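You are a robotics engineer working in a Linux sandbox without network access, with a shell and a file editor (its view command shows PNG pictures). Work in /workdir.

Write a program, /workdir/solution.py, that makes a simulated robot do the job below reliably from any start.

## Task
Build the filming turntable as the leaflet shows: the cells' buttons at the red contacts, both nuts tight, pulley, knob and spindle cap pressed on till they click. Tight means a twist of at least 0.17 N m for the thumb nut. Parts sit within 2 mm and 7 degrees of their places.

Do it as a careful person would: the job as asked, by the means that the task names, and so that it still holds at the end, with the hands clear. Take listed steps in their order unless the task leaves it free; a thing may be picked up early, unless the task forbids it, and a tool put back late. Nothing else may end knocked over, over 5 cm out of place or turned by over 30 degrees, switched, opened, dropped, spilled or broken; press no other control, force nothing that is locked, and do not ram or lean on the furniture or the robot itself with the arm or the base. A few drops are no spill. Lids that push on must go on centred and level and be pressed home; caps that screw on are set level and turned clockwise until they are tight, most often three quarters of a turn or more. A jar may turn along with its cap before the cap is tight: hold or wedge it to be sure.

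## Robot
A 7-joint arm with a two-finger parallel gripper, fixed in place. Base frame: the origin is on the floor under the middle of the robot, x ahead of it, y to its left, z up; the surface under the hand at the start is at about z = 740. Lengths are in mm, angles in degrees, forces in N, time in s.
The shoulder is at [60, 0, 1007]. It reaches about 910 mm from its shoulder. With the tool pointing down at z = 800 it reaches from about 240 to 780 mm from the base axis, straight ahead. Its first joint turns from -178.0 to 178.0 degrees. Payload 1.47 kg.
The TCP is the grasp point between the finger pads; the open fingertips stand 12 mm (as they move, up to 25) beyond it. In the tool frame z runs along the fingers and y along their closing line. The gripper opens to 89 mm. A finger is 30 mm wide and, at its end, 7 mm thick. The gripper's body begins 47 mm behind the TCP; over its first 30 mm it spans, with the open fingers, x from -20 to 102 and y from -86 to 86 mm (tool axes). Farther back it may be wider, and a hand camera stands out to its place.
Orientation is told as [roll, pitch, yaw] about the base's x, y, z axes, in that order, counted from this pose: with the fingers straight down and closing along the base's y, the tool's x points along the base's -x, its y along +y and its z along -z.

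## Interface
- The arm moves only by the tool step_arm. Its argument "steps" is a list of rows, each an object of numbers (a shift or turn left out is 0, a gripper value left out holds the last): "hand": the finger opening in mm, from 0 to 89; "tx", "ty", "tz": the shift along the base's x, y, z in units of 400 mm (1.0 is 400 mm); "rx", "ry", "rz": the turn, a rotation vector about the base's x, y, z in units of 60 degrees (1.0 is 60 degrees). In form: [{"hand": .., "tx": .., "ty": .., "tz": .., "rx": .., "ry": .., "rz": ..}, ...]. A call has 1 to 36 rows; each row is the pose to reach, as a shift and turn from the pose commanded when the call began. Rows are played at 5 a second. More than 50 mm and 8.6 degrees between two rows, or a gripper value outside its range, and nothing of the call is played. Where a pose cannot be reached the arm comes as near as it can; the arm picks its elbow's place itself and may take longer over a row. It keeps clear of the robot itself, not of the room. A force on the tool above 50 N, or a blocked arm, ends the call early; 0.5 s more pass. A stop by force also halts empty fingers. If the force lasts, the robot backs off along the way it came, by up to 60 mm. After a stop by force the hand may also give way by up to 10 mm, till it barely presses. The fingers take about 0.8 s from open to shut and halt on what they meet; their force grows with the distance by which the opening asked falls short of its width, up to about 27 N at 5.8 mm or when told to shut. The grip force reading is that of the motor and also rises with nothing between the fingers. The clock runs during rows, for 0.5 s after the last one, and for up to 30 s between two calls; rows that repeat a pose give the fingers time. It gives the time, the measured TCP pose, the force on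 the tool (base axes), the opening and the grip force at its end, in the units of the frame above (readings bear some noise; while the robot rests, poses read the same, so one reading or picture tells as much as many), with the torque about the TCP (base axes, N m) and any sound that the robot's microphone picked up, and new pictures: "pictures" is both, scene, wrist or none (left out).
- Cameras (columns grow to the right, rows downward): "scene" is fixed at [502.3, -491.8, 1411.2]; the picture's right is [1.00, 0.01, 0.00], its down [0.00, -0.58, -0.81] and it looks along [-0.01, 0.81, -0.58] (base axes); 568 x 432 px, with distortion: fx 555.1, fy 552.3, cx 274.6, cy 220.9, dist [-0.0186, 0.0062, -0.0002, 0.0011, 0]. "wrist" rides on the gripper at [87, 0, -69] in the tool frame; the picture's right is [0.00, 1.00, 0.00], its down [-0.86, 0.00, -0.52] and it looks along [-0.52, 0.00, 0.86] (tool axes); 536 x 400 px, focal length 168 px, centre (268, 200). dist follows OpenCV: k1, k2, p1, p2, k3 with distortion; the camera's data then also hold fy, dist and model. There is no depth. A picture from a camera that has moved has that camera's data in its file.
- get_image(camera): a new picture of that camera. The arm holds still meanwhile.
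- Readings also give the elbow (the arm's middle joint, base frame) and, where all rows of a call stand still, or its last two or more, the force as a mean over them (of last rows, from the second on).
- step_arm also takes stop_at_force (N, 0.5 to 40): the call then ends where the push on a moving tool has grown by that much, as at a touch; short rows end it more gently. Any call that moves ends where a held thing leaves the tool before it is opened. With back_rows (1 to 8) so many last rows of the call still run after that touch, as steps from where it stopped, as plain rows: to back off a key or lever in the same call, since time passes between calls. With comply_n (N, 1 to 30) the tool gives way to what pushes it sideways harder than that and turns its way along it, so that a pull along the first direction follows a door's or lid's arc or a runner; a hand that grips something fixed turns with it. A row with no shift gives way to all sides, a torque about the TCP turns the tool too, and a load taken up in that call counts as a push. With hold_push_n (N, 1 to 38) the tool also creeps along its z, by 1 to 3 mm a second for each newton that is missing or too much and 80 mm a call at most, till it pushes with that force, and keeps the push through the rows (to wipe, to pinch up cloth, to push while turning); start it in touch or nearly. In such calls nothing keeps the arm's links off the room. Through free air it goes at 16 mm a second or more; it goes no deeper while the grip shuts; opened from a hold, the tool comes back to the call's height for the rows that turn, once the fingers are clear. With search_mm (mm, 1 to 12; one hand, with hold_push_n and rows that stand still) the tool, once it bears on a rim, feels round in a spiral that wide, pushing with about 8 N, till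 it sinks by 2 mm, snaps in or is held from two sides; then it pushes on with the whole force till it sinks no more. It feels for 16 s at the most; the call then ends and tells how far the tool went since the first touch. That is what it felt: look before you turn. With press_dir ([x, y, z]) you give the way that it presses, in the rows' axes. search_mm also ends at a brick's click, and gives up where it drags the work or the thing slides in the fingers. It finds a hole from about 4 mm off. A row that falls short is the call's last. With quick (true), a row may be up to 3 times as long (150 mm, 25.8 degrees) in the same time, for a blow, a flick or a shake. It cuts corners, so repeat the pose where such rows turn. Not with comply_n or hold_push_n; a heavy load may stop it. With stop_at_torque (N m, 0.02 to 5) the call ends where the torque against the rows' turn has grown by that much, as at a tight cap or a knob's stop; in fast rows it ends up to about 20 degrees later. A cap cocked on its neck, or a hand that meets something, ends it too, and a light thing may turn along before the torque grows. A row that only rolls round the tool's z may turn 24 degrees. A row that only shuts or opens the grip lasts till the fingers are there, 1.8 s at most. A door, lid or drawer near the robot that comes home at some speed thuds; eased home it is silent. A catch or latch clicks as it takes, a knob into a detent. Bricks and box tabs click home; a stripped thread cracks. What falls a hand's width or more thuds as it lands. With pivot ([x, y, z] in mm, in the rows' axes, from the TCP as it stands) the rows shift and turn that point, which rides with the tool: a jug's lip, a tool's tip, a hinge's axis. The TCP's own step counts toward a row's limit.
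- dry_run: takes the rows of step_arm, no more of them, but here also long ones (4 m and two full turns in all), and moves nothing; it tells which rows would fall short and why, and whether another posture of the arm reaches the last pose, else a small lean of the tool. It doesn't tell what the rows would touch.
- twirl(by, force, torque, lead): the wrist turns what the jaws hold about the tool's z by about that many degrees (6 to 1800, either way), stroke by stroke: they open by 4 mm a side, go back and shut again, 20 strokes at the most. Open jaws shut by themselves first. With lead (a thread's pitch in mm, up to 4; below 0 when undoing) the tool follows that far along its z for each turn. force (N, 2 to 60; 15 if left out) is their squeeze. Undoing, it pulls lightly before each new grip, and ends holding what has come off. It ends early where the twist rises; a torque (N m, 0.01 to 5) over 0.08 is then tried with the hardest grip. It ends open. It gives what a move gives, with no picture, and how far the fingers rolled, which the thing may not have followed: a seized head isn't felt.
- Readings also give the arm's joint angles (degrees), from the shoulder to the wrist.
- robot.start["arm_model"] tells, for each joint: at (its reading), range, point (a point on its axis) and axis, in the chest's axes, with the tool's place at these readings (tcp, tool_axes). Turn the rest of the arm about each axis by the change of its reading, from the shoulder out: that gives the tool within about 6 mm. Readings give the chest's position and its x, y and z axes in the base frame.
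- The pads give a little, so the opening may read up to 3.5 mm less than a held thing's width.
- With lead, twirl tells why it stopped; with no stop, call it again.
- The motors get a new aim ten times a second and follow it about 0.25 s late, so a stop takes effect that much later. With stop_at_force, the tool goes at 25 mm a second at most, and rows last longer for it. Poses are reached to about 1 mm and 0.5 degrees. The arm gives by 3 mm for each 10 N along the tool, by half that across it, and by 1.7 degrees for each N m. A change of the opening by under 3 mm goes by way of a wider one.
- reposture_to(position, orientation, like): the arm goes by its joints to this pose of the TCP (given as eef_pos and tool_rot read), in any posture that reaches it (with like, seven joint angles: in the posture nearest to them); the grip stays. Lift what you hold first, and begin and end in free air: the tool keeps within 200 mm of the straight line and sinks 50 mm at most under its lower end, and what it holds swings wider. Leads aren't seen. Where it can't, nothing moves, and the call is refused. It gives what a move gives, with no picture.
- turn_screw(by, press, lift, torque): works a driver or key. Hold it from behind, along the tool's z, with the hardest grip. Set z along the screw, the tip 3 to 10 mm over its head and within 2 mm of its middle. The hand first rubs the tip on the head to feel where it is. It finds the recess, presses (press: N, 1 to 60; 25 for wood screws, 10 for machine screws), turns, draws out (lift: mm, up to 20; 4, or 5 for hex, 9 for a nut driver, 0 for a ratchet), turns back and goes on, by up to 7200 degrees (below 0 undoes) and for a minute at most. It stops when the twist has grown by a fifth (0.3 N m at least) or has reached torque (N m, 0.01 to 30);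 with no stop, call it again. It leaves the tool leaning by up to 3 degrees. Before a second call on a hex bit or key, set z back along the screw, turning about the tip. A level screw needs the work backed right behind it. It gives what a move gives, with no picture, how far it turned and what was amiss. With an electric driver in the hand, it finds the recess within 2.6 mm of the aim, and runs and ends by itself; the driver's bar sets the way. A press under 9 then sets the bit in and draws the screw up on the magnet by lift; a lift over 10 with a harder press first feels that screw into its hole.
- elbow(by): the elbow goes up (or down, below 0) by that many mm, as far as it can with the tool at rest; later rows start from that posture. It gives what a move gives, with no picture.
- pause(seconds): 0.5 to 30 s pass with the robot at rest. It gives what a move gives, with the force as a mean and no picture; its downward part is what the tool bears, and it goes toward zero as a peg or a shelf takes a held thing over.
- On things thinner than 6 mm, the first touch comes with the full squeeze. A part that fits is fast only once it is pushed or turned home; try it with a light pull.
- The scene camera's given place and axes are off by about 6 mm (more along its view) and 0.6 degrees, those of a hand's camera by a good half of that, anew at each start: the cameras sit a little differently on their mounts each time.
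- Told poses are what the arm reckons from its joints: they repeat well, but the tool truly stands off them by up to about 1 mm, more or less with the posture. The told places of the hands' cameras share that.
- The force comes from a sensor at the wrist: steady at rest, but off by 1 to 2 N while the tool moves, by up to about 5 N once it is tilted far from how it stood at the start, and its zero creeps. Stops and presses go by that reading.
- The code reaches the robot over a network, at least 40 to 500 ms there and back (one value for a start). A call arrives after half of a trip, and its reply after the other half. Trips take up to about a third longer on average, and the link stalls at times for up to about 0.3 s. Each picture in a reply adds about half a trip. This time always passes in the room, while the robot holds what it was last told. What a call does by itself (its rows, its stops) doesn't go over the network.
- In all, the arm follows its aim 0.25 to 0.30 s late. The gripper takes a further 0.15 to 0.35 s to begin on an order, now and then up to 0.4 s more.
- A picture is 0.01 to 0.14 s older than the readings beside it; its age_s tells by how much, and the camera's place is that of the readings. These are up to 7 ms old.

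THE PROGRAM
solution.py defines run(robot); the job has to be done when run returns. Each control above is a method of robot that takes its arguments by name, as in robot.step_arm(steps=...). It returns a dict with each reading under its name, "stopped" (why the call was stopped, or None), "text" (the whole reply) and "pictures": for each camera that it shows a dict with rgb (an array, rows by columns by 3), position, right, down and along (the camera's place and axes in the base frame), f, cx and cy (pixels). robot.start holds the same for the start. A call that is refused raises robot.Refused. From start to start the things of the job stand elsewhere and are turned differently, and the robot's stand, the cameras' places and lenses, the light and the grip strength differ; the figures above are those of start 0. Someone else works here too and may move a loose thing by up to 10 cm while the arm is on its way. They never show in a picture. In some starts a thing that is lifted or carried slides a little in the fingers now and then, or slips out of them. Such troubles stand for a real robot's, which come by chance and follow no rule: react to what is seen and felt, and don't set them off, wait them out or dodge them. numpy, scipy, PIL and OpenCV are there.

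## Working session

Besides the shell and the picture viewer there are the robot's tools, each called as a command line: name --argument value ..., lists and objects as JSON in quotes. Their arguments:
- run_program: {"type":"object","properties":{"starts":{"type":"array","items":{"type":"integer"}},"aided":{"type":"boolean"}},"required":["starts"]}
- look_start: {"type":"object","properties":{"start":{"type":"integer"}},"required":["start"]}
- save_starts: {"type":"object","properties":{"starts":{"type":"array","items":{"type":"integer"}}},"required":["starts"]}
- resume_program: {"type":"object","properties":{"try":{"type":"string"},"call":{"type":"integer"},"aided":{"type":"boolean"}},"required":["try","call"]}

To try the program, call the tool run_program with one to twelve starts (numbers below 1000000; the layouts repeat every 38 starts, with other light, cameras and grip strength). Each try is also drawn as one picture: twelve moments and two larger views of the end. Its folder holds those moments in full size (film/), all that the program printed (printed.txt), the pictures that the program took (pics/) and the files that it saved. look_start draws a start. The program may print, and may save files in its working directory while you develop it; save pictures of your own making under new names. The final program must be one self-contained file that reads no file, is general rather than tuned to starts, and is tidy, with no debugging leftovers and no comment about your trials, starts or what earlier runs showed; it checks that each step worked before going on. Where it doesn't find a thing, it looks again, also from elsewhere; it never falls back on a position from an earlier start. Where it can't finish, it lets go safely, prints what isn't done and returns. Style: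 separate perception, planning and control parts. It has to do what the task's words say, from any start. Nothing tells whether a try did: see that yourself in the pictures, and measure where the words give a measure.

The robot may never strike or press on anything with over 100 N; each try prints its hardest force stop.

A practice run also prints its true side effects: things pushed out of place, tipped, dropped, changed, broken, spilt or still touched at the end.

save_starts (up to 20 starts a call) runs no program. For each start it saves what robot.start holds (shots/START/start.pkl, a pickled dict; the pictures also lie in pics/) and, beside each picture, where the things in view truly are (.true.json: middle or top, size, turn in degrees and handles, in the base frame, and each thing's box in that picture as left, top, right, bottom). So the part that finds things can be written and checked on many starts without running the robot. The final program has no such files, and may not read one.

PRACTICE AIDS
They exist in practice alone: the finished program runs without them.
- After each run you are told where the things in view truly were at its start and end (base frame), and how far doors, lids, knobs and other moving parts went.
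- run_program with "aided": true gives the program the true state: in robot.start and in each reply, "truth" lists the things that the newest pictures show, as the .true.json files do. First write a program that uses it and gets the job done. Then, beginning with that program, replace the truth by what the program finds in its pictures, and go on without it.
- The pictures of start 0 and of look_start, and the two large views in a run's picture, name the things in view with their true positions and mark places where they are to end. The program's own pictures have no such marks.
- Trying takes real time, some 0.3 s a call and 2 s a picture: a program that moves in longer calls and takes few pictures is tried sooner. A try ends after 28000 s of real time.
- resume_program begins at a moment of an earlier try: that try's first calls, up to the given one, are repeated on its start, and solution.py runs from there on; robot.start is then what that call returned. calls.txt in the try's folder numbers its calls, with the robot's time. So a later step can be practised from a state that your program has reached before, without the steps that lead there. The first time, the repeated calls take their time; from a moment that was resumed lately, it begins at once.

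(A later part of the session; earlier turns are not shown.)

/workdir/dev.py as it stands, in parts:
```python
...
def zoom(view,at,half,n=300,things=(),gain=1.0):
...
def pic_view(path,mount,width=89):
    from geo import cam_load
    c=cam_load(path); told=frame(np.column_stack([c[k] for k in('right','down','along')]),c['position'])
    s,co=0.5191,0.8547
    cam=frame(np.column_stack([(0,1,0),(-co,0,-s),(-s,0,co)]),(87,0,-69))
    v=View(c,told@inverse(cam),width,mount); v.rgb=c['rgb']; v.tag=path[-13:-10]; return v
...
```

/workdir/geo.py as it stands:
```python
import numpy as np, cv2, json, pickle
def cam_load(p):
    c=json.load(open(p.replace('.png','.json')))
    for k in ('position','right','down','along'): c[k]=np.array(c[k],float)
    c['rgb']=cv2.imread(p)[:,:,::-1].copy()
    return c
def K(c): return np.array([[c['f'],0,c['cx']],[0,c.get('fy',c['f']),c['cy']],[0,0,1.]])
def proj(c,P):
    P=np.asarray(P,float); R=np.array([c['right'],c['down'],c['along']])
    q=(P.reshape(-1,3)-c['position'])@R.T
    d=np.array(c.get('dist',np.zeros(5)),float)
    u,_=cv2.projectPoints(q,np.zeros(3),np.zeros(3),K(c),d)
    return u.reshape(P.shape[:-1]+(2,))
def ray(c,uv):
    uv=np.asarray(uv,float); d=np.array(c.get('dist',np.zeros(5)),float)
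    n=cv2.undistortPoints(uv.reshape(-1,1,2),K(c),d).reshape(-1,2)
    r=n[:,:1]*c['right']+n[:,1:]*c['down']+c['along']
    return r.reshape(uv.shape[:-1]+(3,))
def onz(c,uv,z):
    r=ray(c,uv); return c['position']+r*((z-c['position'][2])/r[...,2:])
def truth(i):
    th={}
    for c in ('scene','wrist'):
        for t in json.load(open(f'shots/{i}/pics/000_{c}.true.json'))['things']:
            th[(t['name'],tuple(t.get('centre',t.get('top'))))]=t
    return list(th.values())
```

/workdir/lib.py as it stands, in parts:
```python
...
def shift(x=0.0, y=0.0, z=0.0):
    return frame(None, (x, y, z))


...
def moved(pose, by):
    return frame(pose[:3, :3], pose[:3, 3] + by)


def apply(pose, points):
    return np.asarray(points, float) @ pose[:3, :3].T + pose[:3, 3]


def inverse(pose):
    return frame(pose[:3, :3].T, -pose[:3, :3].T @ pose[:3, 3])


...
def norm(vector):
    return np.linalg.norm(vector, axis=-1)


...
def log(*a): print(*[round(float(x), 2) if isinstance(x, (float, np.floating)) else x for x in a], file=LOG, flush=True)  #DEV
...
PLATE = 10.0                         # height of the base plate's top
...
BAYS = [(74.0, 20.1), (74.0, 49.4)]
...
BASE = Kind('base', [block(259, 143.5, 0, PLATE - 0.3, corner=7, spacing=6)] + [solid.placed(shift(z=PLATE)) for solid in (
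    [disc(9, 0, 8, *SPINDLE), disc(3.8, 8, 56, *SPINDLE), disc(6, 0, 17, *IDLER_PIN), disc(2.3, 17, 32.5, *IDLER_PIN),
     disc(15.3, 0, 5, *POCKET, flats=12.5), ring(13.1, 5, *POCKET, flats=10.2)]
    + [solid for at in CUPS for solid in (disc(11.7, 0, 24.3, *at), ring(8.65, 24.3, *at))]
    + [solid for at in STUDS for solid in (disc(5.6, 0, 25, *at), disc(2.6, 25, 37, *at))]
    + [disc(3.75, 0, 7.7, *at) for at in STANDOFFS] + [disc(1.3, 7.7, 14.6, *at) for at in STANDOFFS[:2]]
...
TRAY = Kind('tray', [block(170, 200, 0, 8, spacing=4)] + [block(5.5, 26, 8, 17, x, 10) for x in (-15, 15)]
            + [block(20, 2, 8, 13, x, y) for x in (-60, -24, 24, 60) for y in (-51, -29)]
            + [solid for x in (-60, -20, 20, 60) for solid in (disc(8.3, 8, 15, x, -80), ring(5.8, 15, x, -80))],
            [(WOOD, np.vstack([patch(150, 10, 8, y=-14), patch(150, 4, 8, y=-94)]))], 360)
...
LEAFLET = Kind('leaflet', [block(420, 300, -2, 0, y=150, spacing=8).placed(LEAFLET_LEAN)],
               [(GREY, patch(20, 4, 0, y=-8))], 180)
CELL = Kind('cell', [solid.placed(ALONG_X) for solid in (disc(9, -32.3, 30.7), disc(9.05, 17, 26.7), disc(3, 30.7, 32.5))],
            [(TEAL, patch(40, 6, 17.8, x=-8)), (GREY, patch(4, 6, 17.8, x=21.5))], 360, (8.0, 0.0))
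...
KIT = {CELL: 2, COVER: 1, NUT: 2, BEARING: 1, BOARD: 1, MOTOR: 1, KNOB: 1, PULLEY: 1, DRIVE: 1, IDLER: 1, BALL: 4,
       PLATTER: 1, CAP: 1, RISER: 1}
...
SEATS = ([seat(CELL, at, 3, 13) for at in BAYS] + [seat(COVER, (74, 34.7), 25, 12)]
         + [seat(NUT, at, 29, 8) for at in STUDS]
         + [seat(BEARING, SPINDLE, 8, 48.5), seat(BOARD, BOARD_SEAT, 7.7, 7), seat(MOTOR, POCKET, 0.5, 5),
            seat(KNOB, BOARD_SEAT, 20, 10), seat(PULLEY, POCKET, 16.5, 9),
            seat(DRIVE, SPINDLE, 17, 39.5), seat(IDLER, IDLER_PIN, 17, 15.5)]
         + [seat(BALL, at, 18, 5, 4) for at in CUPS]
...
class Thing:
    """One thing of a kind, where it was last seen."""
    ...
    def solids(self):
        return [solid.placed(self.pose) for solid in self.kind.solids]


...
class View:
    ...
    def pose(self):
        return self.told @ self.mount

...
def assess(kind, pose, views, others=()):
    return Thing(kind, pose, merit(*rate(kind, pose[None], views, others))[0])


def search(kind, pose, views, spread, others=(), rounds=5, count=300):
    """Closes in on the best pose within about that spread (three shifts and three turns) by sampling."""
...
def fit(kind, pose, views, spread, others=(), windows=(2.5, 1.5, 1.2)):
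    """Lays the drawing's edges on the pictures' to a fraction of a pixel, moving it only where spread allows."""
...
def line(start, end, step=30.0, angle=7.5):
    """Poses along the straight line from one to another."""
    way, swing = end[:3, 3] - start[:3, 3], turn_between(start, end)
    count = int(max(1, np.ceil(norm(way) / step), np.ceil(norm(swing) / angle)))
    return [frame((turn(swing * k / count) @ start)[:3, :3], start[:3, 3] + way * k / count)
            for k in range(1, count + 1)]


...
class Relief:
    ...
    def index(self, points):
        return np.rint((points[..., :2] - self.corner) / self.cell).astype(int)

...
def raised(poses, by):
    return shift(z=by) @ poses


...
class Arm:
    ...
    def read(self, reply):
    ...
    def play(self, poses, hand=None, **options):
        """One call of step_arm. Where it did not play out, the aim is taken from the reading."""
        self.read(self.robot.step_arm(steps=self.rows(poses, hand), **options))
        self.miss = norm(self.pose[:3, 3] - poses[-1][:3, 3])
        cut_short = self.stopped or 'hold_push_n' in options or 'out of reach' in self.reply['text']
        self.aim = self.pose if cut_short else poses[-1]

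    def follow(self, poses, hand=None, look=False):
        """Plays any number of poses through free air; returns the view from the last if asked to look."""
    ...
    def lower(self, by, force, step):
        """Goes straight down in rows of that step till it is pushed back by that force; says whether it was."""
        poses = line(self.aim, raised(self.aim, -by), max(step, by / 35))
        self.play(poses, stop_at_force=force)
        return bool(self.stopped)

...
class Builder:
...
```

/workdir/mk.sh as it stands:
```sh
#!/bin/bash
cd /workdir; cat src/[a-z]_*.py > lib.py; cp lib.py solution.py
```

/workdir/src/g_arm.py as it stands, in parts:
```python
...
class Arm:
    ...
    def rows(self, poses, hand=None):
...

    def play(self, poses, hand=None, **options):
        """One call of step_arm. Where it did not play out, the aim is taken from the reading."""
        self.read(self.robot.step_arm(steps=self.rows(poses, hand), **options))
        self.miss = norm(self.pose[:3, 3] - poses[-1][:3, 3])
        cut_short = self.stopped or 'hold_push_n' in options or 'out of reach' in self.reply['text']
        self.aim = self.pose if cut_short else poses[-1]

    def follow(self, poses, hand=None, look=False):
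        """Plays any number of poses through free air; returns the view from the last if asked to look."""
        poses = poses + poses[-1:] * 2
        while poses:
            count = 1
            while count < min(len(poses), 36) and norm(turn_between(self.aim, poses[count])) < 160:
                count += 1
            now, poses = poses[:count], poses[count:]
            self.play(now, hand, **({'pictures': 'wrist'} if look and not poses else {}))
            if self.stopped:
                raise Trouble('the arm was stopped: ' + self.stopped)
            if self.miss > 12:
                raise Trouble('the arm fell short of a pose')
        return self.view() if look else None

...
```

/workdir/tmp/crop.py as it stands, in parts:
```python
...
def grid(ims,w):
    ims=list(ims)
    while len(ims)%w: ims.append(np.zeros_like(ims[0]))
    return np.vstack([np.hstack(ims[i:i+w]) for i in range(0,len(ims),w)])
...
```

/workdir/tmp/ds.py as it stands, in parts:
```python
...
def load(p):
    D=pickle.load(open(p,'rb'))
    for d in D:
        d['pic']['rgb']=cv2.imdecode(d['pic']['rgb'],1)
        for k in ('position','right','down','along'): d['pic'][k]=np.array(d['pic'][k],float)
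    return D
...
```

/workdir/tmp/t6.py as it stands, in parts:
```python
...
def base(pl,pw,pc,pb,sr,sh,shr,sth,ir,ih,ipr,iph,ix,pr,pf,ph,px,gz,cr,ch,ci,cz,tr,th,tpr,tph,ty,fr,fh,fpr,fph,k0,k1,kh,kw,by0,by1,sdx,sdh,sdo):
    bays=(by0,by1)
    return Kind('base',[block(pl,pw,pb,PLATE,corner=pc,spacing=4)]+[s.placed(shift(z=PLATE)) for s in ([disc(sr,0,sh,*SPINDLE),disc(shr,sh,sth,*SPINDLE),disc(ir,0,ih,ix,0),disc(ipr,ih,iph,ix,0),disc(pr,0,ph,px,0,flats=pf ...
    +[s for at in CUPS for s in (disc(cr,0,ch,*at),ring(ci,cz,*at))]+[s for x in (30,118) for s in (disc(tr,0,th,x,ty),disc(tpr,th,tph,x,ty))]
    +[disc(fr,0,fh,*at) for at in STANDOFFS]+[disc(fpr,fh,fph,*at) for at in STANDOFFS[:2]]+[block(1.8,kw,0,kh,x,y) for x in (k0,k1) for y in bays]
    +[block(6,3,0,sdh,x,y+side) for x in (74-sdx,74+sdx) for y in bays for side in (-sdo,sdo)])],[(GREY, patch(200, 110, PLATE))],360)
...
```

View /workdir/runs/011_start6/film.png

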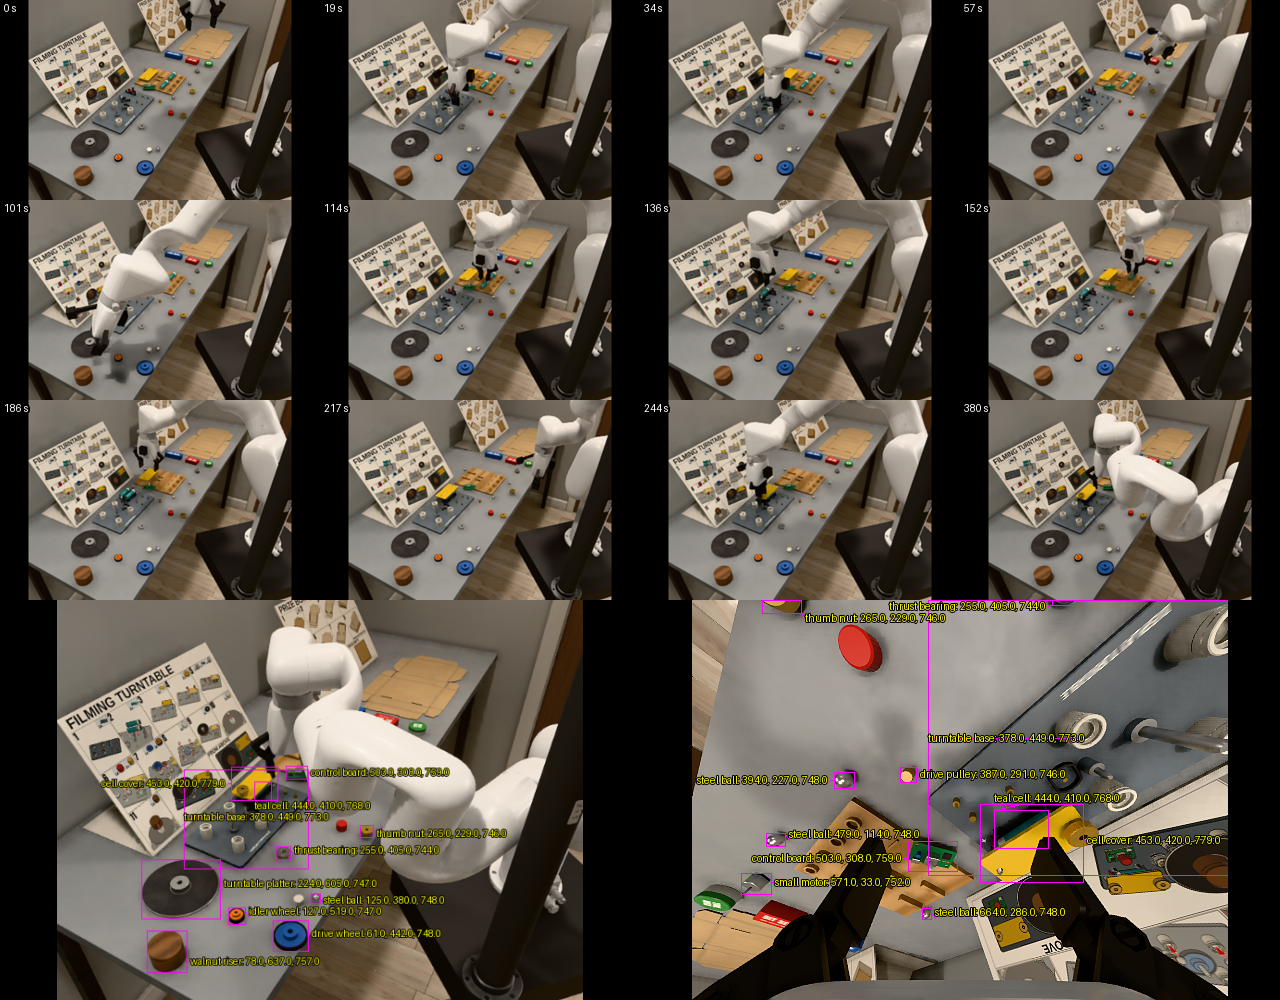

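```bash
cd /workdir && ls runs/011_start6/pics | tr '\n' ' '; cat runs/011_start6/calls.txt | sed -n 25,50p | cut -c1-160; cat tmp/crop.py; grep -n "stopped in row 9" runs/011_start6/log.txt | head -1
```

```text
000_scene.json 000_scene.png 000_wrist.json 000_wrist.png 001_wrist.json 001_wrist.png 003_wrist.json 003_wrist.png 005_wrist.json 005_wrist.png 006_wrist.json 006_wrist.png 008_wrist.json 008_wrist.png 009_wrist.json 009_wrist.png 014_wrist.json 014_wrist.png 017_wrist.json 017_wrist.png 019_wrist.json 019_wrist.png 022_wrist.json 022_wrist.png 024_wrist.json 024_wrist.png 026_wrist.json 026_wrist.png 027_wrist.json 027_wrist.png 029_wrist.json 029_wrist.png 030_wrist.json 030_wrist.png 031_wrist.json 031_wrist.png 035_wrist.json 035_wrist.png 036_wrist.json 036_wrist.png 038_wrist.json 038_wrist.png 048_wrist.json 048_wrist.png 057_wrist.json 057_wrist.png 059_wrist.json 059_wrist.png 060_wrist.json 060_wrist.png 062_wrist.json 062_wrist.png 072_wrist.json 072_wrist.png 082_wrist.json 082_wrist.png 083_wrist.json 083_wrist.png 084_wrist.json 084_wrist.png 085_wrist.json 085_wrist.png 098_wrist.json 098_wrist.png 103_wrist.json 103_wrist.png 105_wrist.json 105_wrist.png 107_wrist.json 107_wrist.png 108_wrist.json 108_wrist.png 117_wrist.json 117_wrist.png 130_wrist.json 130_wrist.png 131_wrist.json 131_wrist.png 25 107.4 s step_arm
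26 112.2 s step_arm
27 114.0 s step_arm
28 115.2 s step_arm
29 116.1 s step_arm
30 116.9 s step_arm
31 119.4 s step_arm
32 120.8 s step_arm
33 122.9 s step_arm
34 125.3 s step_arm
35 126.8 s step_arm
36 127.6 s step_arm
37 128.4 s step_arm
38 129.3 s step_arm
39 130.1 s step_arm
40 132.8 s step_arm
41 134.2 s step_arm
42 136.5 s step_arm
43 140.4 s step_arm
44 143.9 s step_arm
45 147.7 s step_arm
46 149.6 s step_arm
47 150.8 s step_arm
48 151.6 s step_arm
49 152.4 s step_arm
50 153.3 s step_arm
import sys; sys.path.insert(0,'.')
from geo import *
def look(c,P,half,n=400,up=None):
    """virtual pinhole view aimed at P; half = half width in mm at P"""
    P=np.array(P,float); z=P-c['position']; d=np.linalg.norm(z); z/=d
    if up is None: up=np.array([0,0,1.]) if z[2]>-0.97 else c['down']
    x=np.cross(z,up); x/=np.linalg.norm(x); y=np.cross(z,x)
    g=(np.arange(n)+.5)/n*2*half-half; u,v=np.meshgrid(g,g)
    m=proj(c,P+u[...,None]*x+v[...,None]*y).astype(np.float32)
    return cv2.remap(c['rgb'][:,:,::-1],m[...,0],m[...,1],cv2.INTER_LANCZOS4)
def grid(ims,w):
    ims=list(ims)
    while len(ims)%w: ims.append(np.zeros_like(ims[0]))
    return np.vstack([np.hstack(ims[i:i+w]) for i in range(0,len(ims),w)])
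def Rz(a):
    a=np.radians(a); return np.array([[np.cos(a),-np.sin(a),0],[np.sin(a),np.cos(a),0],[0,0,1]])
def ortho(c,o,R,box,z,s,ticks=10):
    u,v=np.meshgrid(np.arange(box[0],box[1],1/s)+.5/s,np.arange(box[3],box[2],-1/s)-.5/s)
    P=np.stack([u,v,u*0+z],-1)@R.T+o
    m=proj(c,P).astype(np.float32)
    m[((P-c['position'])@c['along'])<1]=-10
    im=cv2.remap(c['rgb'][:,:,::-1],m[...,0],m[...,1],cv2.INTER_LANCZOS4)
    if ticks:
        for x in range(int(np.ceil(box[0]/ticks))*ticks,int(box[1]),ticks):
            for y in range(int(np.ceil(box[2]/ticks))*ticks,int(box[3]),ticks):
                cv2.circle(im,(int((x-box[0])*s),int((box[3]-y)*s)),1,(0,255,0),-1)
            if x%(2*ticks)==0: cv2.putText(im,str(x),(int((x-box[0])*s)-8,12),0,0.4,(0,255,255),1)
        for y in range(int(np.ceil(box[2]/ticks))*ticks,int(box[3]),ticks):
            if y%(2*ticks)==0: cv2.putText(im,str(y),(0,int((box[3]-y)*s)+4),0,0.4,(0,255,255),1)
    return im
65:     132.8 [465.2 430.5 794.3] w 17.5 F [0.5 0.9 0.2] T [-0.02 -0.01  0.01] stopped in row 9: the force on the tool changed by as much as was asked; the commanded pose now lies on the row's line, as far along as the tool got
```

```bash
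cd /workdir && cat > tmp/v1.py <<'E'
import sys; sys.path.insert(0,'.')
from dev import *
run=sys.argv[1]; st=pickle.load(open(sorted(glob.glob(f'runs/{run}/state*.pkl'))[-1],'rb'))
at=eval(sys.argv[2]); half=float(sys.argv[3]); ims=[]
for n in sys.argv[4:]:
    v=pic_view(f'runs/{run}/pics/{int(n):03d}_wrist.png',st['mount'],20)
    im=zoom(v,apply(st['base'],np.array(at)+[0,0,10]),half,420); cv2.putText(im,n,(5,18),0,.6,(0,255,255),2); ims.append(im)
cv2.imwrite('tmp/o.png',grid(ims,3))
E
python tmp/v1.py 011_start6 "(74,35,15)" 60 48 57 72 82 83 103
```

```text
(no output)
```

View /workdir/tmp/o.png

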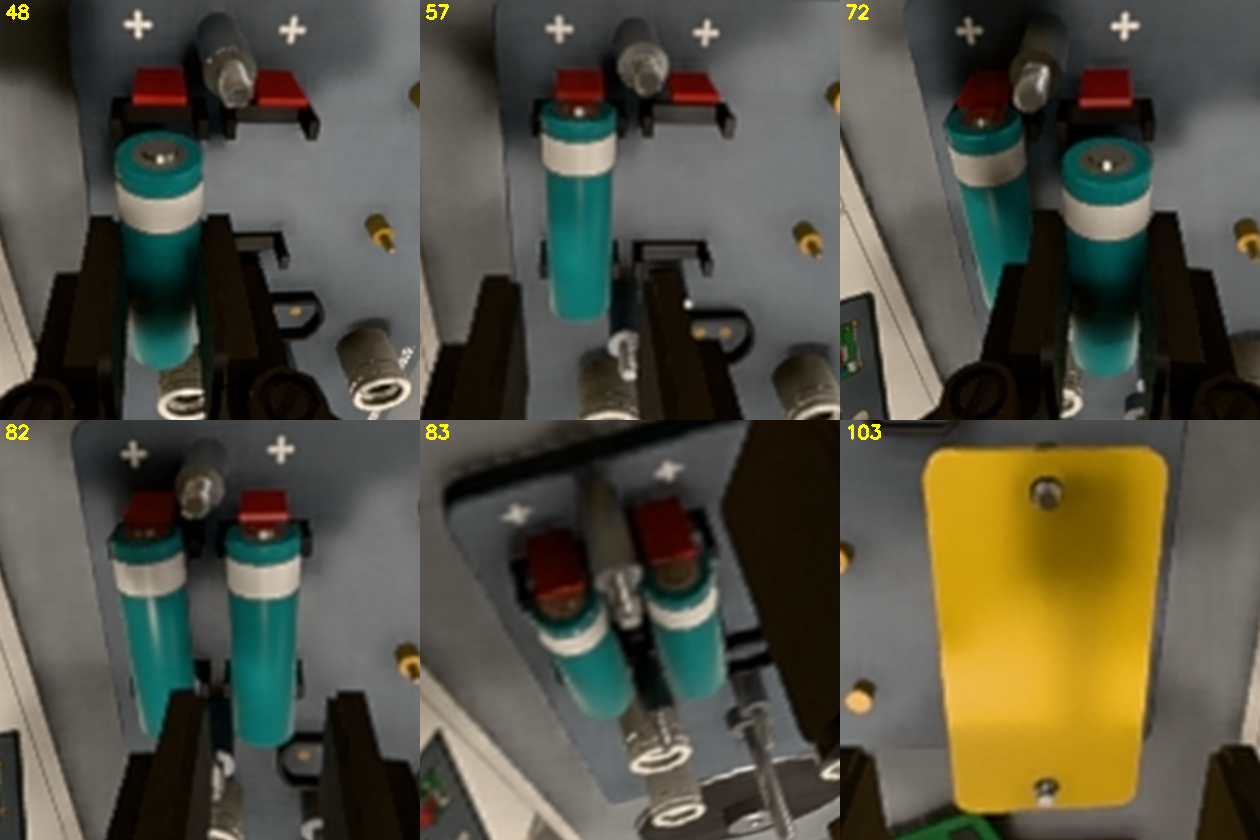

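```bash
cd /workdir && cat > tmp/v2.py <<'E'
import sys; sys.path.insert(0,'.')
from dev import *
run='011_start6'; st=pickle.load(open(f'runs/{run}/state02.pkl','rb'))
V={n:pic_view(f'runs/{run}/pics/{n:03d}_wrist.png',st['mount'],w) for n,w in ((57,23),(59,89),(60,89),(82,23),(83,89),(84,89),(85,76))}
B=st['base']
for bay,ns in ((1,(57,59,60)),(1,(82,83,84,85)),(0,(82,83,84,85))):
    p=B@shift(*BAYS[bay],PLATE+8)
    vs=[V[n] for n in ns]; o=Thing(BASE,B).solids()
    p=search(CELL,p,vs,(2,2,4,3,3,2),o,6)
    p=fit(CELL,p,vs,(2,2,2,3,3,2),o)
    q=inverse(B)@p
    print(bay,ns,apply(q,[(-32.3,0,9),(0,0,9),(32.5,0,9)])-[0,0,10],assess(CELL,p,vs,o).score)
ims=[]
for n in (59,60,83,84,85):
    im=zoom(V[n],apply(B,(74,35,25)),60,420); cv2.putText(im,str(n),(5,18),0,.6,(0,255,255),2); ims.append(im)
cv2.imwrite('tmp/o.png',grid(ims,3))
E
python tmp/v2.py
```

```text
1 (57, 59, 60) [[ 43.23  48.36  16.81]
 [ 75.5   48.91  18.04]
 [107.97  49.47  19.28]] 0.6300743581864707
1 (82, 83, 84, 85) [[ 42.58  47.42  17.95]
 [ 74.85  48.6   18.18]
 [107.33  49.79  18.4 ]] 0.5833149697361499
0 (82, 83, 84, 85) [[ 43.04  20.39  21.81]
 [ 75.33  20.15  20.98]
 [107.82  19.91  20.15]] 0.5668701090941338
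```

View /workdir/tmp/o.png

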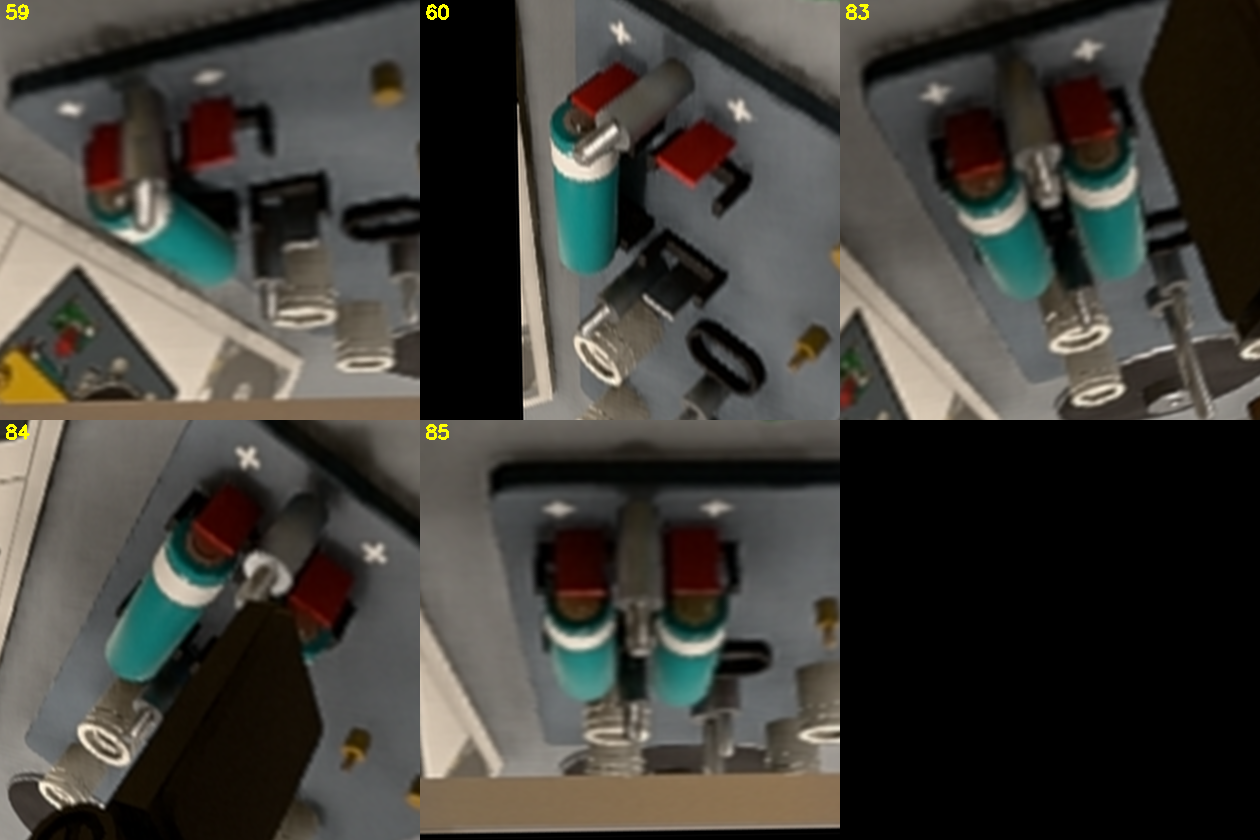

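```bash
cd /workdir && cat > exp.py <<'E'
"""usage: exp.py RUN STATE script  -> solution.py = lib + restore(robot) + script"""
import sys,base64,subprocess
subprocess.run('./mk.sh')
run,state,script=sys.argv[1:4]
blob=base64.b64encode(open(f'runs/{run}/state{int(state):02d}.pkl','rb').read()).decode()
lib=open('lib.py').read()
open('solution.py','w').write(lib+f'''

import base64
ST=pickle.loads(base64.b64decode("{blob}"))
'''+open('tmp/restore.py').read()+open(script).read())
E
cat > tmp/restore.py <<'E'
KINDS={k.name:k for k in list(KIT)+[BASE,TRAY,LEAFLET]}
def restore(robot):
    if 'wrist' not in (robot.start.get('pictures') or {}):
        robot.start=dict(robot.start); robot.start['pictures']=robot.get_image(camera='wrist')['pictures']
    b=Builder(robot); n=b.bench
    b.arm.mount[:]=ST['mount']; n.table=ST['table']; n.base=Thing(BASE,ST['base'])
    n.fixtures=[Thing(KINDS[k],p,s) for k,p,s in ST['fixtures']]; n.loose=[Thing(KINDS[k],p,s) for k,p,s in ST['loose']]
    n.filled=[SEATS[k] for k in ST['filled']]
    return b
E
cat > tmp/x1.py <<'E'
def run(robot):
    b=restore(robot); arm=b.arm; B=b.bench.base.pose
    top=arm.pose; ex=B[:3,0]
    def rel(): return apply(inverse(B),arm.pose[:3,3])-(74,49.4,PLATE+31.04)
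    for dx in (-2.5,-1.2,0,1.2,2.5):
        arm.follow(line(arm.aim,moved(top,ex*dx+Z*2),3))
        arm.lower(24,4,0.8)
        log('dx',dx,rel(),arm.stopped is not None)
        arm.aim=arm.pose
        for k in range(2):
            arm.play([raised(arm.aim,-1.0)]*3)
            log('   press',rel(),'F',B[:3,:3].T@arm.force,'T',B[:3,:3].T@arm.torque)
        arm.follow(line(arm.aim,raised(arm.aim,top[2,3]-arm.aim[2,3]),3))
E
python exp.py 011_start6 0 tmp/x1.py
```

```text
(no output)
```

resume_program --try "011_start6" --call 39

```text
start 6: the program ran to its end; ended at 167 s after 26 calls; force stops 0; side effects: tt cell1 is still touched; picture: runs/012_start6/film.png
truly, at the start (base frame, mm): turntable base middle [378.0, 449.0, 773.0], turned -46.0 degrees; small motor middle [571.0, 33.0, 752.0], turned -80.0 degrees; idler wheel middle [127.0, 519.0, 747.0], turned 145.0 degrees; thrust bearing middle [255.0, 405.0, 744.0], turned -119.0 degrees; drive wheel middle [61.0, 442.0, 748.0], turned -13.0 degrees; steel ball middle [125.0, 380.0, 748.0], turned 143.0 degrees; steel ball middle [394.0, 227.0, 748.0], turned 53.0 degrees; steel ball middle [664.0, 286.0, 748.0], turned 32.0 degrees; steel ball middle [479.0, 114.0, 748.0], turned 0.0 degrees; cell cover middle [596.0, 285.0, 759.0], turned -45.0 degrees; control board middle [503.0, 307.0, 759.0], turned 70.0 degrees; turntable platter middle [224.0, 605.0, 747.0], turned -43.0 degrees; walnut riser middle [78.0, 637.0, 757.0], turned 139.0 degrees; drive pulley middle [387.0, 291.0, 746.0], turned 81.0 degrees; teal cell middle [490.0, 238.0, 757.0], turned -45.0 degrees; teal cell middle [549.0, 179.0, 757.0], turned -45.0 degrees
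truly, at the end (base frame, mm): turntable base middle [378.0, 449.0, 773.0], turned -46.0 degrees; small motor middle [571.0, 33.0, 752.0], turned -80.0 degrees; idler wheel middle [127.0, 519.0, 747.0], turned 145.0 degrees; thrust bearing middle [255.0, 405.0, 744.0], turned -119.0 degrees; drive wheel middle [61.0, 442.0, 748.0], turned -13.0 degrees; steel ball middle [125.0, 380.0, 748.0], turned 143.0 degrees; steel ball middle [394.0, 227.0, 748.0], turned 53.0 degrees; steel ball middle [664.0, 286.0, 748.0], turned 32.0 degrees; steel ball middle [479.0, 114.0, 748.0], turned 0.0 degrees; cell cover middle [596.0, 285.0, 759.0], turned -45.0 degrees; control board middle [503.0, 307.0, 759.0], turned 70.0 degrees; turntable platter middle [224.0, 605.0, 747.0], turned -43.0 degrees; walnut riser middle [78.0, 637.0, 757.0], turned 139.0 degrees; drive pulley middle [387.0, 291.0, 746.0], turned 81.0 degrees; teal cell middle [467.0, 427.0, 776.0], turned -45.0 degrees; teal cell middle [549.0, 179.0, 757.0], turned -45.0 degrees
```

```bash
cd /workdir && grep -v "^     " runs/012_start6/log.txt | cut -c1-200
```

```text
dx -2.5 [-2.   -0.46 21.26] True
   press [-1.93 -0.39 21.16] F [ 0.5  -0.49  2.4 ] T [-0.01  0.12  0.01]
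   press [-1.93 -0.25 21.06] F [ 0.64 -1.2   4.  ] T [-0.    0.17  0.03]
dx -1.2 [-0.51 -0.81 19.86] True
   press [-0.37 -0.81 19.96] F [ 0.   0.  -0.5] T [ 0.   -0.01  0.  ]
   press [-0.37 -0.95 18.96] F [-0.07  0.07 -0.3 ] T [ 0.   -0.01  0.01]
dx 0 [ 0.19  0.33 13.36] True
   press [ 0.19  0.19 13.36] F [-0.87  2.54  1.9 ] T [0.03 0.03 0.  ]
   press [ 0.19  0.19 13.26] F [-1.    1.69  3.5 ] T [0.01 0.03 0.01]
dx 1.2 [ 0.83 -0.73 14.56] True
   press [ 0.76 -0.66 14.36] F [-2.2   1.05 -0.4 ] T [0.01 0.11 0.03]
   press [ 0.76 -0.52 14.26] F [-2.41  0.27  0.9 ] T [0.03 0.06 0.02]
dx 2.5 [ 4.51 -0.7  20.06] True
   press [ 4.44 -0.63 20.06] F [-0.35 -0.21  2.3 ] T [-0.01 -0.11  0.  ]
   press [ 4.44 -0.77 19.96] F [-0.5   0.35  3.6 ] T [ 0.01 -0.1   0.02]
```

```bash
cd /workdir && python - <<'E'
p='src/g_arm.py'; s=open(p).read()
old=s[s.index("    def play("):s.index("    def follow(")]
new='''    def play(self, poses, hand=None, **options):
        """One call of step_arm. Where it did not play out, the aim is taken from the reading."""
        self.read(self.robot.step_arm(steps=self.rows(poses, hand), **options))
        self.miss = norm(self.pose[:3, 3] - poses[-1][:3, 3])
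        if self.stopped and 'on the row' in self.stopped:
            path = np.array(self.fine([self.aim] + poses))
            self.aim = path[np.argmin(norm(path[:, :3, 3] - self.pose[:3, 3]) + norm(path[:, :3, 0] - self.pose[:3, 0]) * 50)]
        elif self.stopped or 'hold_push_n' in options or 'out of reach' in self.reply['text']:
            self.aim = self.pose
        else:
            self.aim = poses[-1]

    @staticmethod
    def fine(poses):
        return [pose for start, end in zip(poses, poses[1:]) for pose in line(start, end, 0.1, 0.3)]

'''
s=s.replace(old,new); open(p,'w').write(s)
E
cat > tmp/x1.py <<'E'
def run(robot):
    b=restore(robot); arm=b.arm; B=b.bench.base.pose
    top=arm.pose; ex=B[:3,0]; ey=B[:3,1]
    def rel(p=None): return apply(inverse(B),(arm.pose if p is None else p)[:3,3])-(74,49.4,PLATE+31.04)
    def say(t): log(t,rel(),'aim',rel(arm.aim),'F',B[:3,:3].T@arm.force,'T',B[:3,:3].T@arm.torque,arm.width)
    say('top')
    top=moved(top,-B[:3,:3]@(rel()*(1,1,0)))
    for dx,dy in ((1.2,0),(0.3,1.0),(0.3,-1)):
        arm.follow(line(arm.aim,moved(top,ex*dx+ey*dy+Z*4),3)); say('start')
        arm.lower(24,4,0.8); say('touch')
        for k in range(14):
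            arm.play([raised(arm.aim,-1.0)]*3); say('  press')
            if arm.force[2]>16: break
        arm.follow(line(arm.aim,raised(arm.aim,top[2,3]+4-arm.aim[2,3]),2))
    arm.follow(line(arm.aim,moved(top,ex*-2+Z*4),3)); say('start')
    arm.lower(24,4,0.8); say('touch')
    arm.play([arm.aim]*10,hold_push_n=12,search_mm=3); say('search'); log(arm.reply['text'])
    arm.play([arm.aim]*3); say('rest')
    arm.play([arm.aim]*3,23); say('open')
    arm.follow(line(arm.aim,raised(arm.aim,40),5)); say('up')
E
python exp.py 011_start6 0 tmp/x1.py
```

```text
(no output)
```

resume_program --try "011_start6" --call 39

```text
start 6: the program ran to its end; ended at 219 s after 58 calls; force stops 0; side effects: none; picture: runs/013_start6/film.png
truly, at the start (base frame, mm): turntable base middle [378.0, 449.0, 773.0], turned -46.0 degrees; small motor middle [571.0, 33.0, 752.0], turned -80.0 degrees; idler wheel middle [127.0, 519.0, 747.0], turned 145.0 degrees; thrust bearing middle [255.0, 405.0, 744.0], turned -119.0 degrees; drive wheel middle [61.0, 442.0, 748.0], turned -13.0 degrees; steel ball middle [125.0, 380.0, 748.0], turned 143.0 degrees; steel ball middle [394.0, 227.0, 748.0], turned 53.0 degrees; steel ball middle [664.0, 286.0, 748.0], turned 32.0 degrees; steel ball middle [479.0, 114.0, 748.0], turned 0.0 degrees; cell cover middle [596.0, 285.0, 759.0], turned -45.0 degrees; control board middle [503.0, 307.0, 759.0], turned 70.0 degrees; turntable platter middle [224.0, 605.0, 747.0], turned -43.0 degrees; walnut riser middle [78.0, 637.0, 757.0], turned 139.0 degrees; drive pulley middle [387.0, 291.0, 746.0], turned 81.0 degrees; teal cell middle [490.0, 238.0, 757.0], turned -45.0 degrees; teal cell middle [549.0,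 179.0, 757.0], turned -45.0 degrees
truly, at the end (base frame, mm): turntable base middle [377.0, 448.0, 773.0], turned -46.0 degrees; small motor middle [571.0, 33.0, 752.0], turned -80.0 degrees; idler wheel middle [127.0, 519.0, 747.0], turned 145.0 degrees; thrust bearing middle [255.0, 405.0, 744.0], turned -119.0 degrees; drive wheel middle [61.0, 442.0, 748.0], turned -13.0 degrees; steel ball middle [125.0, 380.0, 748.0], turned 143.0 degrees; steel ball middle [394.0, 227.0, 748.0], turned 53.0 degrees; steel ball middle [664.0, 286.0, 748.0], turned 32.0 degrees; steel ball middle [479.0, 114.0, 748.0], turned 0.0 degrees; cell cover middle [596.0, 285.0, 759.0], turned -45.0 degrees; control board middle [503.0, 307.0, 759.0], turned 70.0 degrees; turntable platter middle [224.0, 605.0, 747.0], turned -43.0 degrees; walnut riser middle [78.0, 637.0, 757.0], turned 139.0 degrees; drive pulley middle [387.0, 291.0, 746.0], turned 81.0 degrees; teal cell middle [464.0, 429.0, 763.0], turned -45.0 degrees; teal cell middle [549.0, 179.0, 757.0], turned -45.0 degrees
```

```bash
cd /workdir && grep -v "^     " runs/013_start6/log.txt | cut -c1-300
```

```text
top [ 0.62 -0.52 18.56] aim [ 0.62 -0.52 18.56] F [ 0.07 -0.07 -0.4 ] T [0.01 0.01 0.01] 17.5
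start [ 1.74  0.06 22.86] aim [ 1.2   0.   22.56] F [ 0.21 -0.21 -0.5 ] T [0.04 0.03 0.  ] 17.5
touch [ 0.47  0.33 14.86] aim [ 1.2   0.   14.86] F [-0.71 -0.29  0.  ] T [0.01 0.05 0.  ] 17.5
  press [ 0.54  0.12 14.56] aim [ 1.2   0.   13.86] F [-2.4  -0.16  0.7 ] T [0.05 0.05 0.01] 17.5
  press [ 0.54  0.12 14.46] aim [ 1.2   0.   12.86] F [-2.55 -0.02  0.9 ] T [0.04 0.05 0.01] 17.5
  press [ 0.4   0.26 13.96] aim [ 1.2   0.   11.86] F [-2.33 -0.37  2.  ] T [0.01 0.08 0.  ] 17.5
  press [ 0.4   0.12 13.36] aim [ 1.2   0.   10.86] F [-2.4  -1.15  3.5 ] T [-0.02  0.06  0.  ] 17.5
  press [ 0.33  0.19 13.26] aim [1.2  0.   9.86] F [-2.61 -1.64  4.3 ] T [-0.03  0.01  0.01] 18.0
  press [ 0.54  0.4  12.56] aim [1.2  0.   8.86] F [-2.18 -1.92  5.2 ] T [-0.06  0.09 -0.02] 18.0
  press [ 0.47  0.47 12.06] aim [1.2  0.   7.86] F [-2.31 -3.06  6.9 ] T [-0.08  0.05 -0.01] 18.0
  press [ 0.47  0.47 11.86] aim [1.2  0.   6.86] F [-2.24 -3.83  7.7 ] T [-0.06  0.06 -0.01] 17.5
  press [0.4  0.26 9.16] aim [1.2  0.   5.86] F [-2.25 -2.56  5.7 ] T [-0.05  0.08  0.  ] 18.0
  press [0.33 0.47 8.46] aim [1.2  0.   4.86] F [-2.6  -2.49  5.8 ] T [-0.05  0.04  0.  ] 18.0
  press [0.47 0.33 7.26] aim [1.2  0.   3.86] F [-2.46 -2.49  5.8 ] T [-0.06  0.05  0.  ] 17.5
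  press [0.54 0.4  7.06] aim [1.2  0.   2.86] F [-2.31 -2.91  6.8 ] T [-0.09  0.09  0.01] 17.5
  press [0.54 0.4  6.96] aim [1.2  0.   1.86] F [-2.31 -3.9   8.5 ] T [-0.14  0.14  0.02] 17.5
  press [0.61 0.47 6.96] aim [1.2  0.   0.86] F [-2.16 -5.18 10.2 ] T [-0.14  0.18  0.02] 18.0
start [ 0.89  1.04 22.36] aim [ 0.3   1.   22.56] F [ 0.07  0.07 -0.5 ] T [-0.01 -0.    0.  ] 17.5
touch [ 0.4   0.83 13.16] aim [ 0.3   1.   13.14] F [-0.21  0.07  0.7 ] T [-0.03 -0.04  0.02] 17.5
  press [ 0.4   0.83 13.16] aim [ 0.3   1.   12.14] F [ 0.   -0.57  2.5 ] T [-0.04  0.01  0.01] 17.5
  press [ 0.32  0.75 12.96] aim [ 0.3   1.   11.14] F [ 0.01 -1.56  4.1 ] T [-0.03 -0.01  0.01] 17.5
  press [ 0.47  0.61 12.86] aim [ 0.3   1.   10.14] F [ 0.08 -2.19  5.  ] T [-0.06 -0.02  0.02] 17.5
  press [ 0.54  0.54 12.76] aim [0.3  1.   9.14] F [ 0.09 -2.33  5.9 ] T [-0.09  0.01  0.02] 17.5
  press [ 0.25  0.68 12.06] aim [0.3  1.   8.14] F [ 0.23 -3.18  6.9 ] T [-0.06  0.01  0.01] 17.5
  press [ 0.25  0.68 11.96] aim [0.3  1.   7.14] F [ 0.23 -3.46  7.6 ] T [-0.08  0.01  0.01] 17.5
  press [0.18 0.75 9.26] aim [0.3  1.   6.14] F [ 0.23 -2.47  5.2 ] T [-0.08  0.02  0.02] 17.5
  press [0.4  0.4  7.26] aim [0.3  1.   5.14] F [-0.62 -2.62  5.6 ] T [-0.12  0.02  0.  ] 17.5
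  press [0.4  0.4  6.96] aim [0.3  1.   4.14] F [ 0.23 -2.61  6.1 ] T [-0.06  0.06  0.04] 18.0
  press [0.47 0.47 6.86] aim [0.3  1.   3.14] F [-0.46 -4.74  8.3 ] T [-0.09  0.1   0.02] 18.0
  press [0.47 0.47 6.86] aim [0.3  1.   2.14] F [-0.54 -4.67  8.4 ] T [-0.09  0.11  0.01] 18.0
  press [0.4  0.4  6.86] aim [0.3  1.   1.14] F [ 0.53 -4.73  9.8 ] T [-0.14  0.14  0.02] 18.0
  press [0.47 0.47 6.86] aim [0.3  1.   0.14] F [ 0.6  -5.65 11.5 ] T [-0.17  0.17  0.03] 18.0
  press [0.47 0.47 6.76] aim [ 0.3   1.   -0.86] F [ 0.82 -6.57 13.5 ] T [-0.2   0.21  0.03] 18.0
start [ 0.55 -1.01 22.46] aim [ 0.3  -1.   22.56] F [ 0.14 -0.14 -0.4 ] T [0.04 0.02 0.01] 18.0
touch [ 0.26 -0.02 13.26] aim [ 0.3  -1.   13.23] F [-0.    0.57  0.5 ] T [0.03 0.03 0.  ] 18.0
  press [ 0.33 -0.09 13.26] aim [ 0.3  -1.   12.23] F [-1.    2.26  1.5 ] T [0.1  0.   0.03] 18.0
  press [ 0.33 -0.09 13.26] aim [ 0.3  -1.   11.23] F [-0.79  1.48  3.5 ] T [0.04 0.03 0.01] 18.0
  press [ 0.33 -0.09 13.06] aim [ 0.3  -1.   10.23] F [-0.92  0.63  4.9 ] T [0.05 0.02 0.  ] 18.0
  press [ 0.33  0.05 12.46] aim [ 0.3  -1.    9.23] F [-1.06  0.49  5.  ] T [0.02 0.01 0.  ] 18.0
  press [ 0.4   0.12 12.36] aim [ 0.3  -1.    8.23] F [-0.85 -0.29  6.7 ] T [-0.02  0.04  0.  ] 18.0
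  press [ 0.4  -0.31 10.56] aim [ 0.3  -1.    7.23] F [-0.92  0.21  5.6 ] T [-0.01  0.03  0.01] 18.0
  press [ 0.33 -0.09  9.76] aim [ 0.3  -1.    6.23] F [-0.64  0.07  5.7 ] T [-0.    0.07  0.01] 18.0
  press [0.47 0.05 8.86] aim [ 0.3  -1.    5.23] F [-0.92  0.06  5.6 ] T [-0.    0.03  0.  ] 18.0
  press [0.12 0.12 7.96] aim [ 0.3  -1.    4.23] F [-0.78  0.07  6.  ] T [-0.    0.03  0.  ] 18.0
  press [0.33 0.05 6.96] aim [ 0.3  -1.    3.23] F [-0.92 -0.22  6.1 ] T [0.01 0.02 0.01] 18.0
  press [0.4  0.12 6.86] aim [ 0.3  -1.    2.23] F [-0.77 -1.77  9.  ] T [-0.07  0.1   0.03] 18.0
  press [0.4  0.12 6.86] aim [ 0.3  -1.    1.23] F [-0.84 -1.84  9.1 ] T [-0.06  0.11  0.01] 18.0
  press [0.4  0.12 6.76] aim [ 0.3  -1.    0.23] F [-0.55 -2.83 11.1 ] T [-0.09  0.17  0.05] 18.0
  press [0.47 0.19 6.76] aim [ 0.3  -1.   -0.77] F [-0.47 -3.89 12.5 ] T [-0.11  0.22  0.04] 18.0
start [-1.72  0.25 22.36] aim [-2.   -0.   22.56] F [ 0.49  0.22 -0.6 ] T [-0.01  0.06  0.  ] 18.0
touch [-1.87  0.67 21.16] aim [-2.   -0.   21.14] F [0.28 0.14 0.5 ] T [0.03 0.04 0.  ] 18.0
search [ 0.97 -0.87  7.46] aim [ 0.97 -0.87  7.46] F [0.85 0.43 0.6 ] T [0.01 0.02 0.02] 18.0
time: 214.0
eef_pos: [465.3, 429.4, 789.1]
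tool_rot: [0.0, 0.0, 134.7]
ft_force: [0.9, -0.3, 0.6]
mean force: [-0.35, -1.06, 5.82]
torque: [0.02, 0.01, 0.02]
gripper_width: 18.0
grip_force: 27.8
joint angles: [46.9, 35.4, -0.3, 98.1, 0.2, 46.5, 91.9]
elbow: [205.0, 154.9, 1215.0]
joints allow a turn about the tool's z of: [110.0, -300.0]
the tool went since the first touch: [0.5, -2.8, -13.6]
chest position: [0.0, -0.0, 1006.8]
chest axes: [[1.0, 0.0, 0.0], [0.0, 1.0, 0.0], [0.0, 0.0, 1.0]]
heard: snap
stopped in row 10: it sank and bears again, or is held from two sides; the commanded pose is now the measured one
rest [ 0.97 -0.87  7.46] aim [ 0.97 -0.87  7.46] F [0.64 0.22 0.3 ] T [-0.    0.1   0.02] 18.0
open [ 0.97 -0.87  7.46] aim [ 0.97 -0.87  7.46] F [ 0.35 -0.07  0.2 ] T [0.01 0.04 0.01] 22.8
up [ 0.48 -1.22 47.06] aim [ 0.97 -0.87 47.46] F [0.07 0.21 0.1 ] T [-0.01  0.01  0.01] 22.8
```

```bash
cd /workdir && grep -n "heard" runs/013_start6/log.txt | cut -c1-200; tail -2 runs/012_start6/log.txt; python - <<'E'
import pickle
d=pickle.load(open('/workdir/shots/6/start.pkl','rb'))
print({k:(v if k not in('pictures','arm_model','truth') else '...') for k,v in d.items()})
E
```

```text
25:     147.0 [465.8 430.8 790.1] w 18.0 F [-3.6  0.1  5.8] T [-0.01  0.06  0.  ]  heard: snap
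35:     155.1 [466.5 430.1 804. ] w 17.5 F [ 0.3 -0.1 -0.3] T [0.02 0.04 0.01]  heard: pop
54:     169.7 [465.8 430.7 788.9] w 17.5 F [-2.3 -1.4  5.6] T [-0.07  0.1   0.  ]  heard: snap
68:     180.5 [466.4 431.2 804.3] w 18.0 F [-0.1  0.  -0.5] T [ 0.02 -0.01  0.  ]  heard: pop
89:     196.8 [465.4 430.7 789.6] w 18.0 F [-0.5  0.6  6. ] T [0.02 0.02 0.  ]  heard: snap
101:     206.4 [464.8 429.9 804.4] w 18.0 F [ 0.1 -0.2 -0.6] T [0.03 0.02 0.  ]  heard: pop
106:     214.0 [465.3 429.4 789.1] w 18.0 F [ 0.9 -0.3  0.6] T [0.02 0.01 0.02] stopped in row 10: it sank and bears again, or is held from two sides; the commanded pose is now the measured one heard:
122:heard: snap
   press [ 4.44 -0.77 19.96] F [-0.5   0.35  3.6 ] T [ 0.01 -0.1   0.02]
     166.9 [467.9 427.  801.7] w 17.5 F [-0.3 -0.2  2.6] T [-0.04 -0.06  0.01] 
{'stopped': None, 'text': 'time: 0.0\neef_pos: [379.2, 137.9, 1074.8]\ntool_rot: [0.0, -0.2, 0.0]\nft_force: [0.0, 0.0, 0.0]\ntorque: [0.0, 0.0, 0.0]\ngripper_width: 88.8\ngrip_force: 0.1\njoint angles: [74.2, -34.5, -37.1, 122.9, -20.1, 85.9, -136.3]\nelbow: [54.9, -135.0, 1272.0]\nchest position: [0.0, -0.0, 1006.8]\nchest axes: [[1.0, -0.0002, 0.0], [0.0002, 1.0, 0.0], [0.0, 0.0, 1.0]]', 'time': 0.0, 'eef_pos': [379.2, 137.9, 1074.8], 'tool_rot': [0.0, -0.2, 0.0], 'ft_force': [0.0, 0.0, 0.0], 'torque': [0.0, 0.0, 0.0], 'gripper_width': 88.8, 'grip_force': 0.1, 'joint angles': [74.2, -34.5, -37.1, 122.9, -20.1, 85.9, -136.3], 'elbow': [54.9, -135.0, 1272.0], 'chest position': [0.0, -0.0, 1006.8], 'chest axes': [[1.0, -0.0002, 0.0], [0.0002, 1.0, 0.0], [0.0, 0.0, 1.0]], 'pictures': '...', 'arm_model': '...'}
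```

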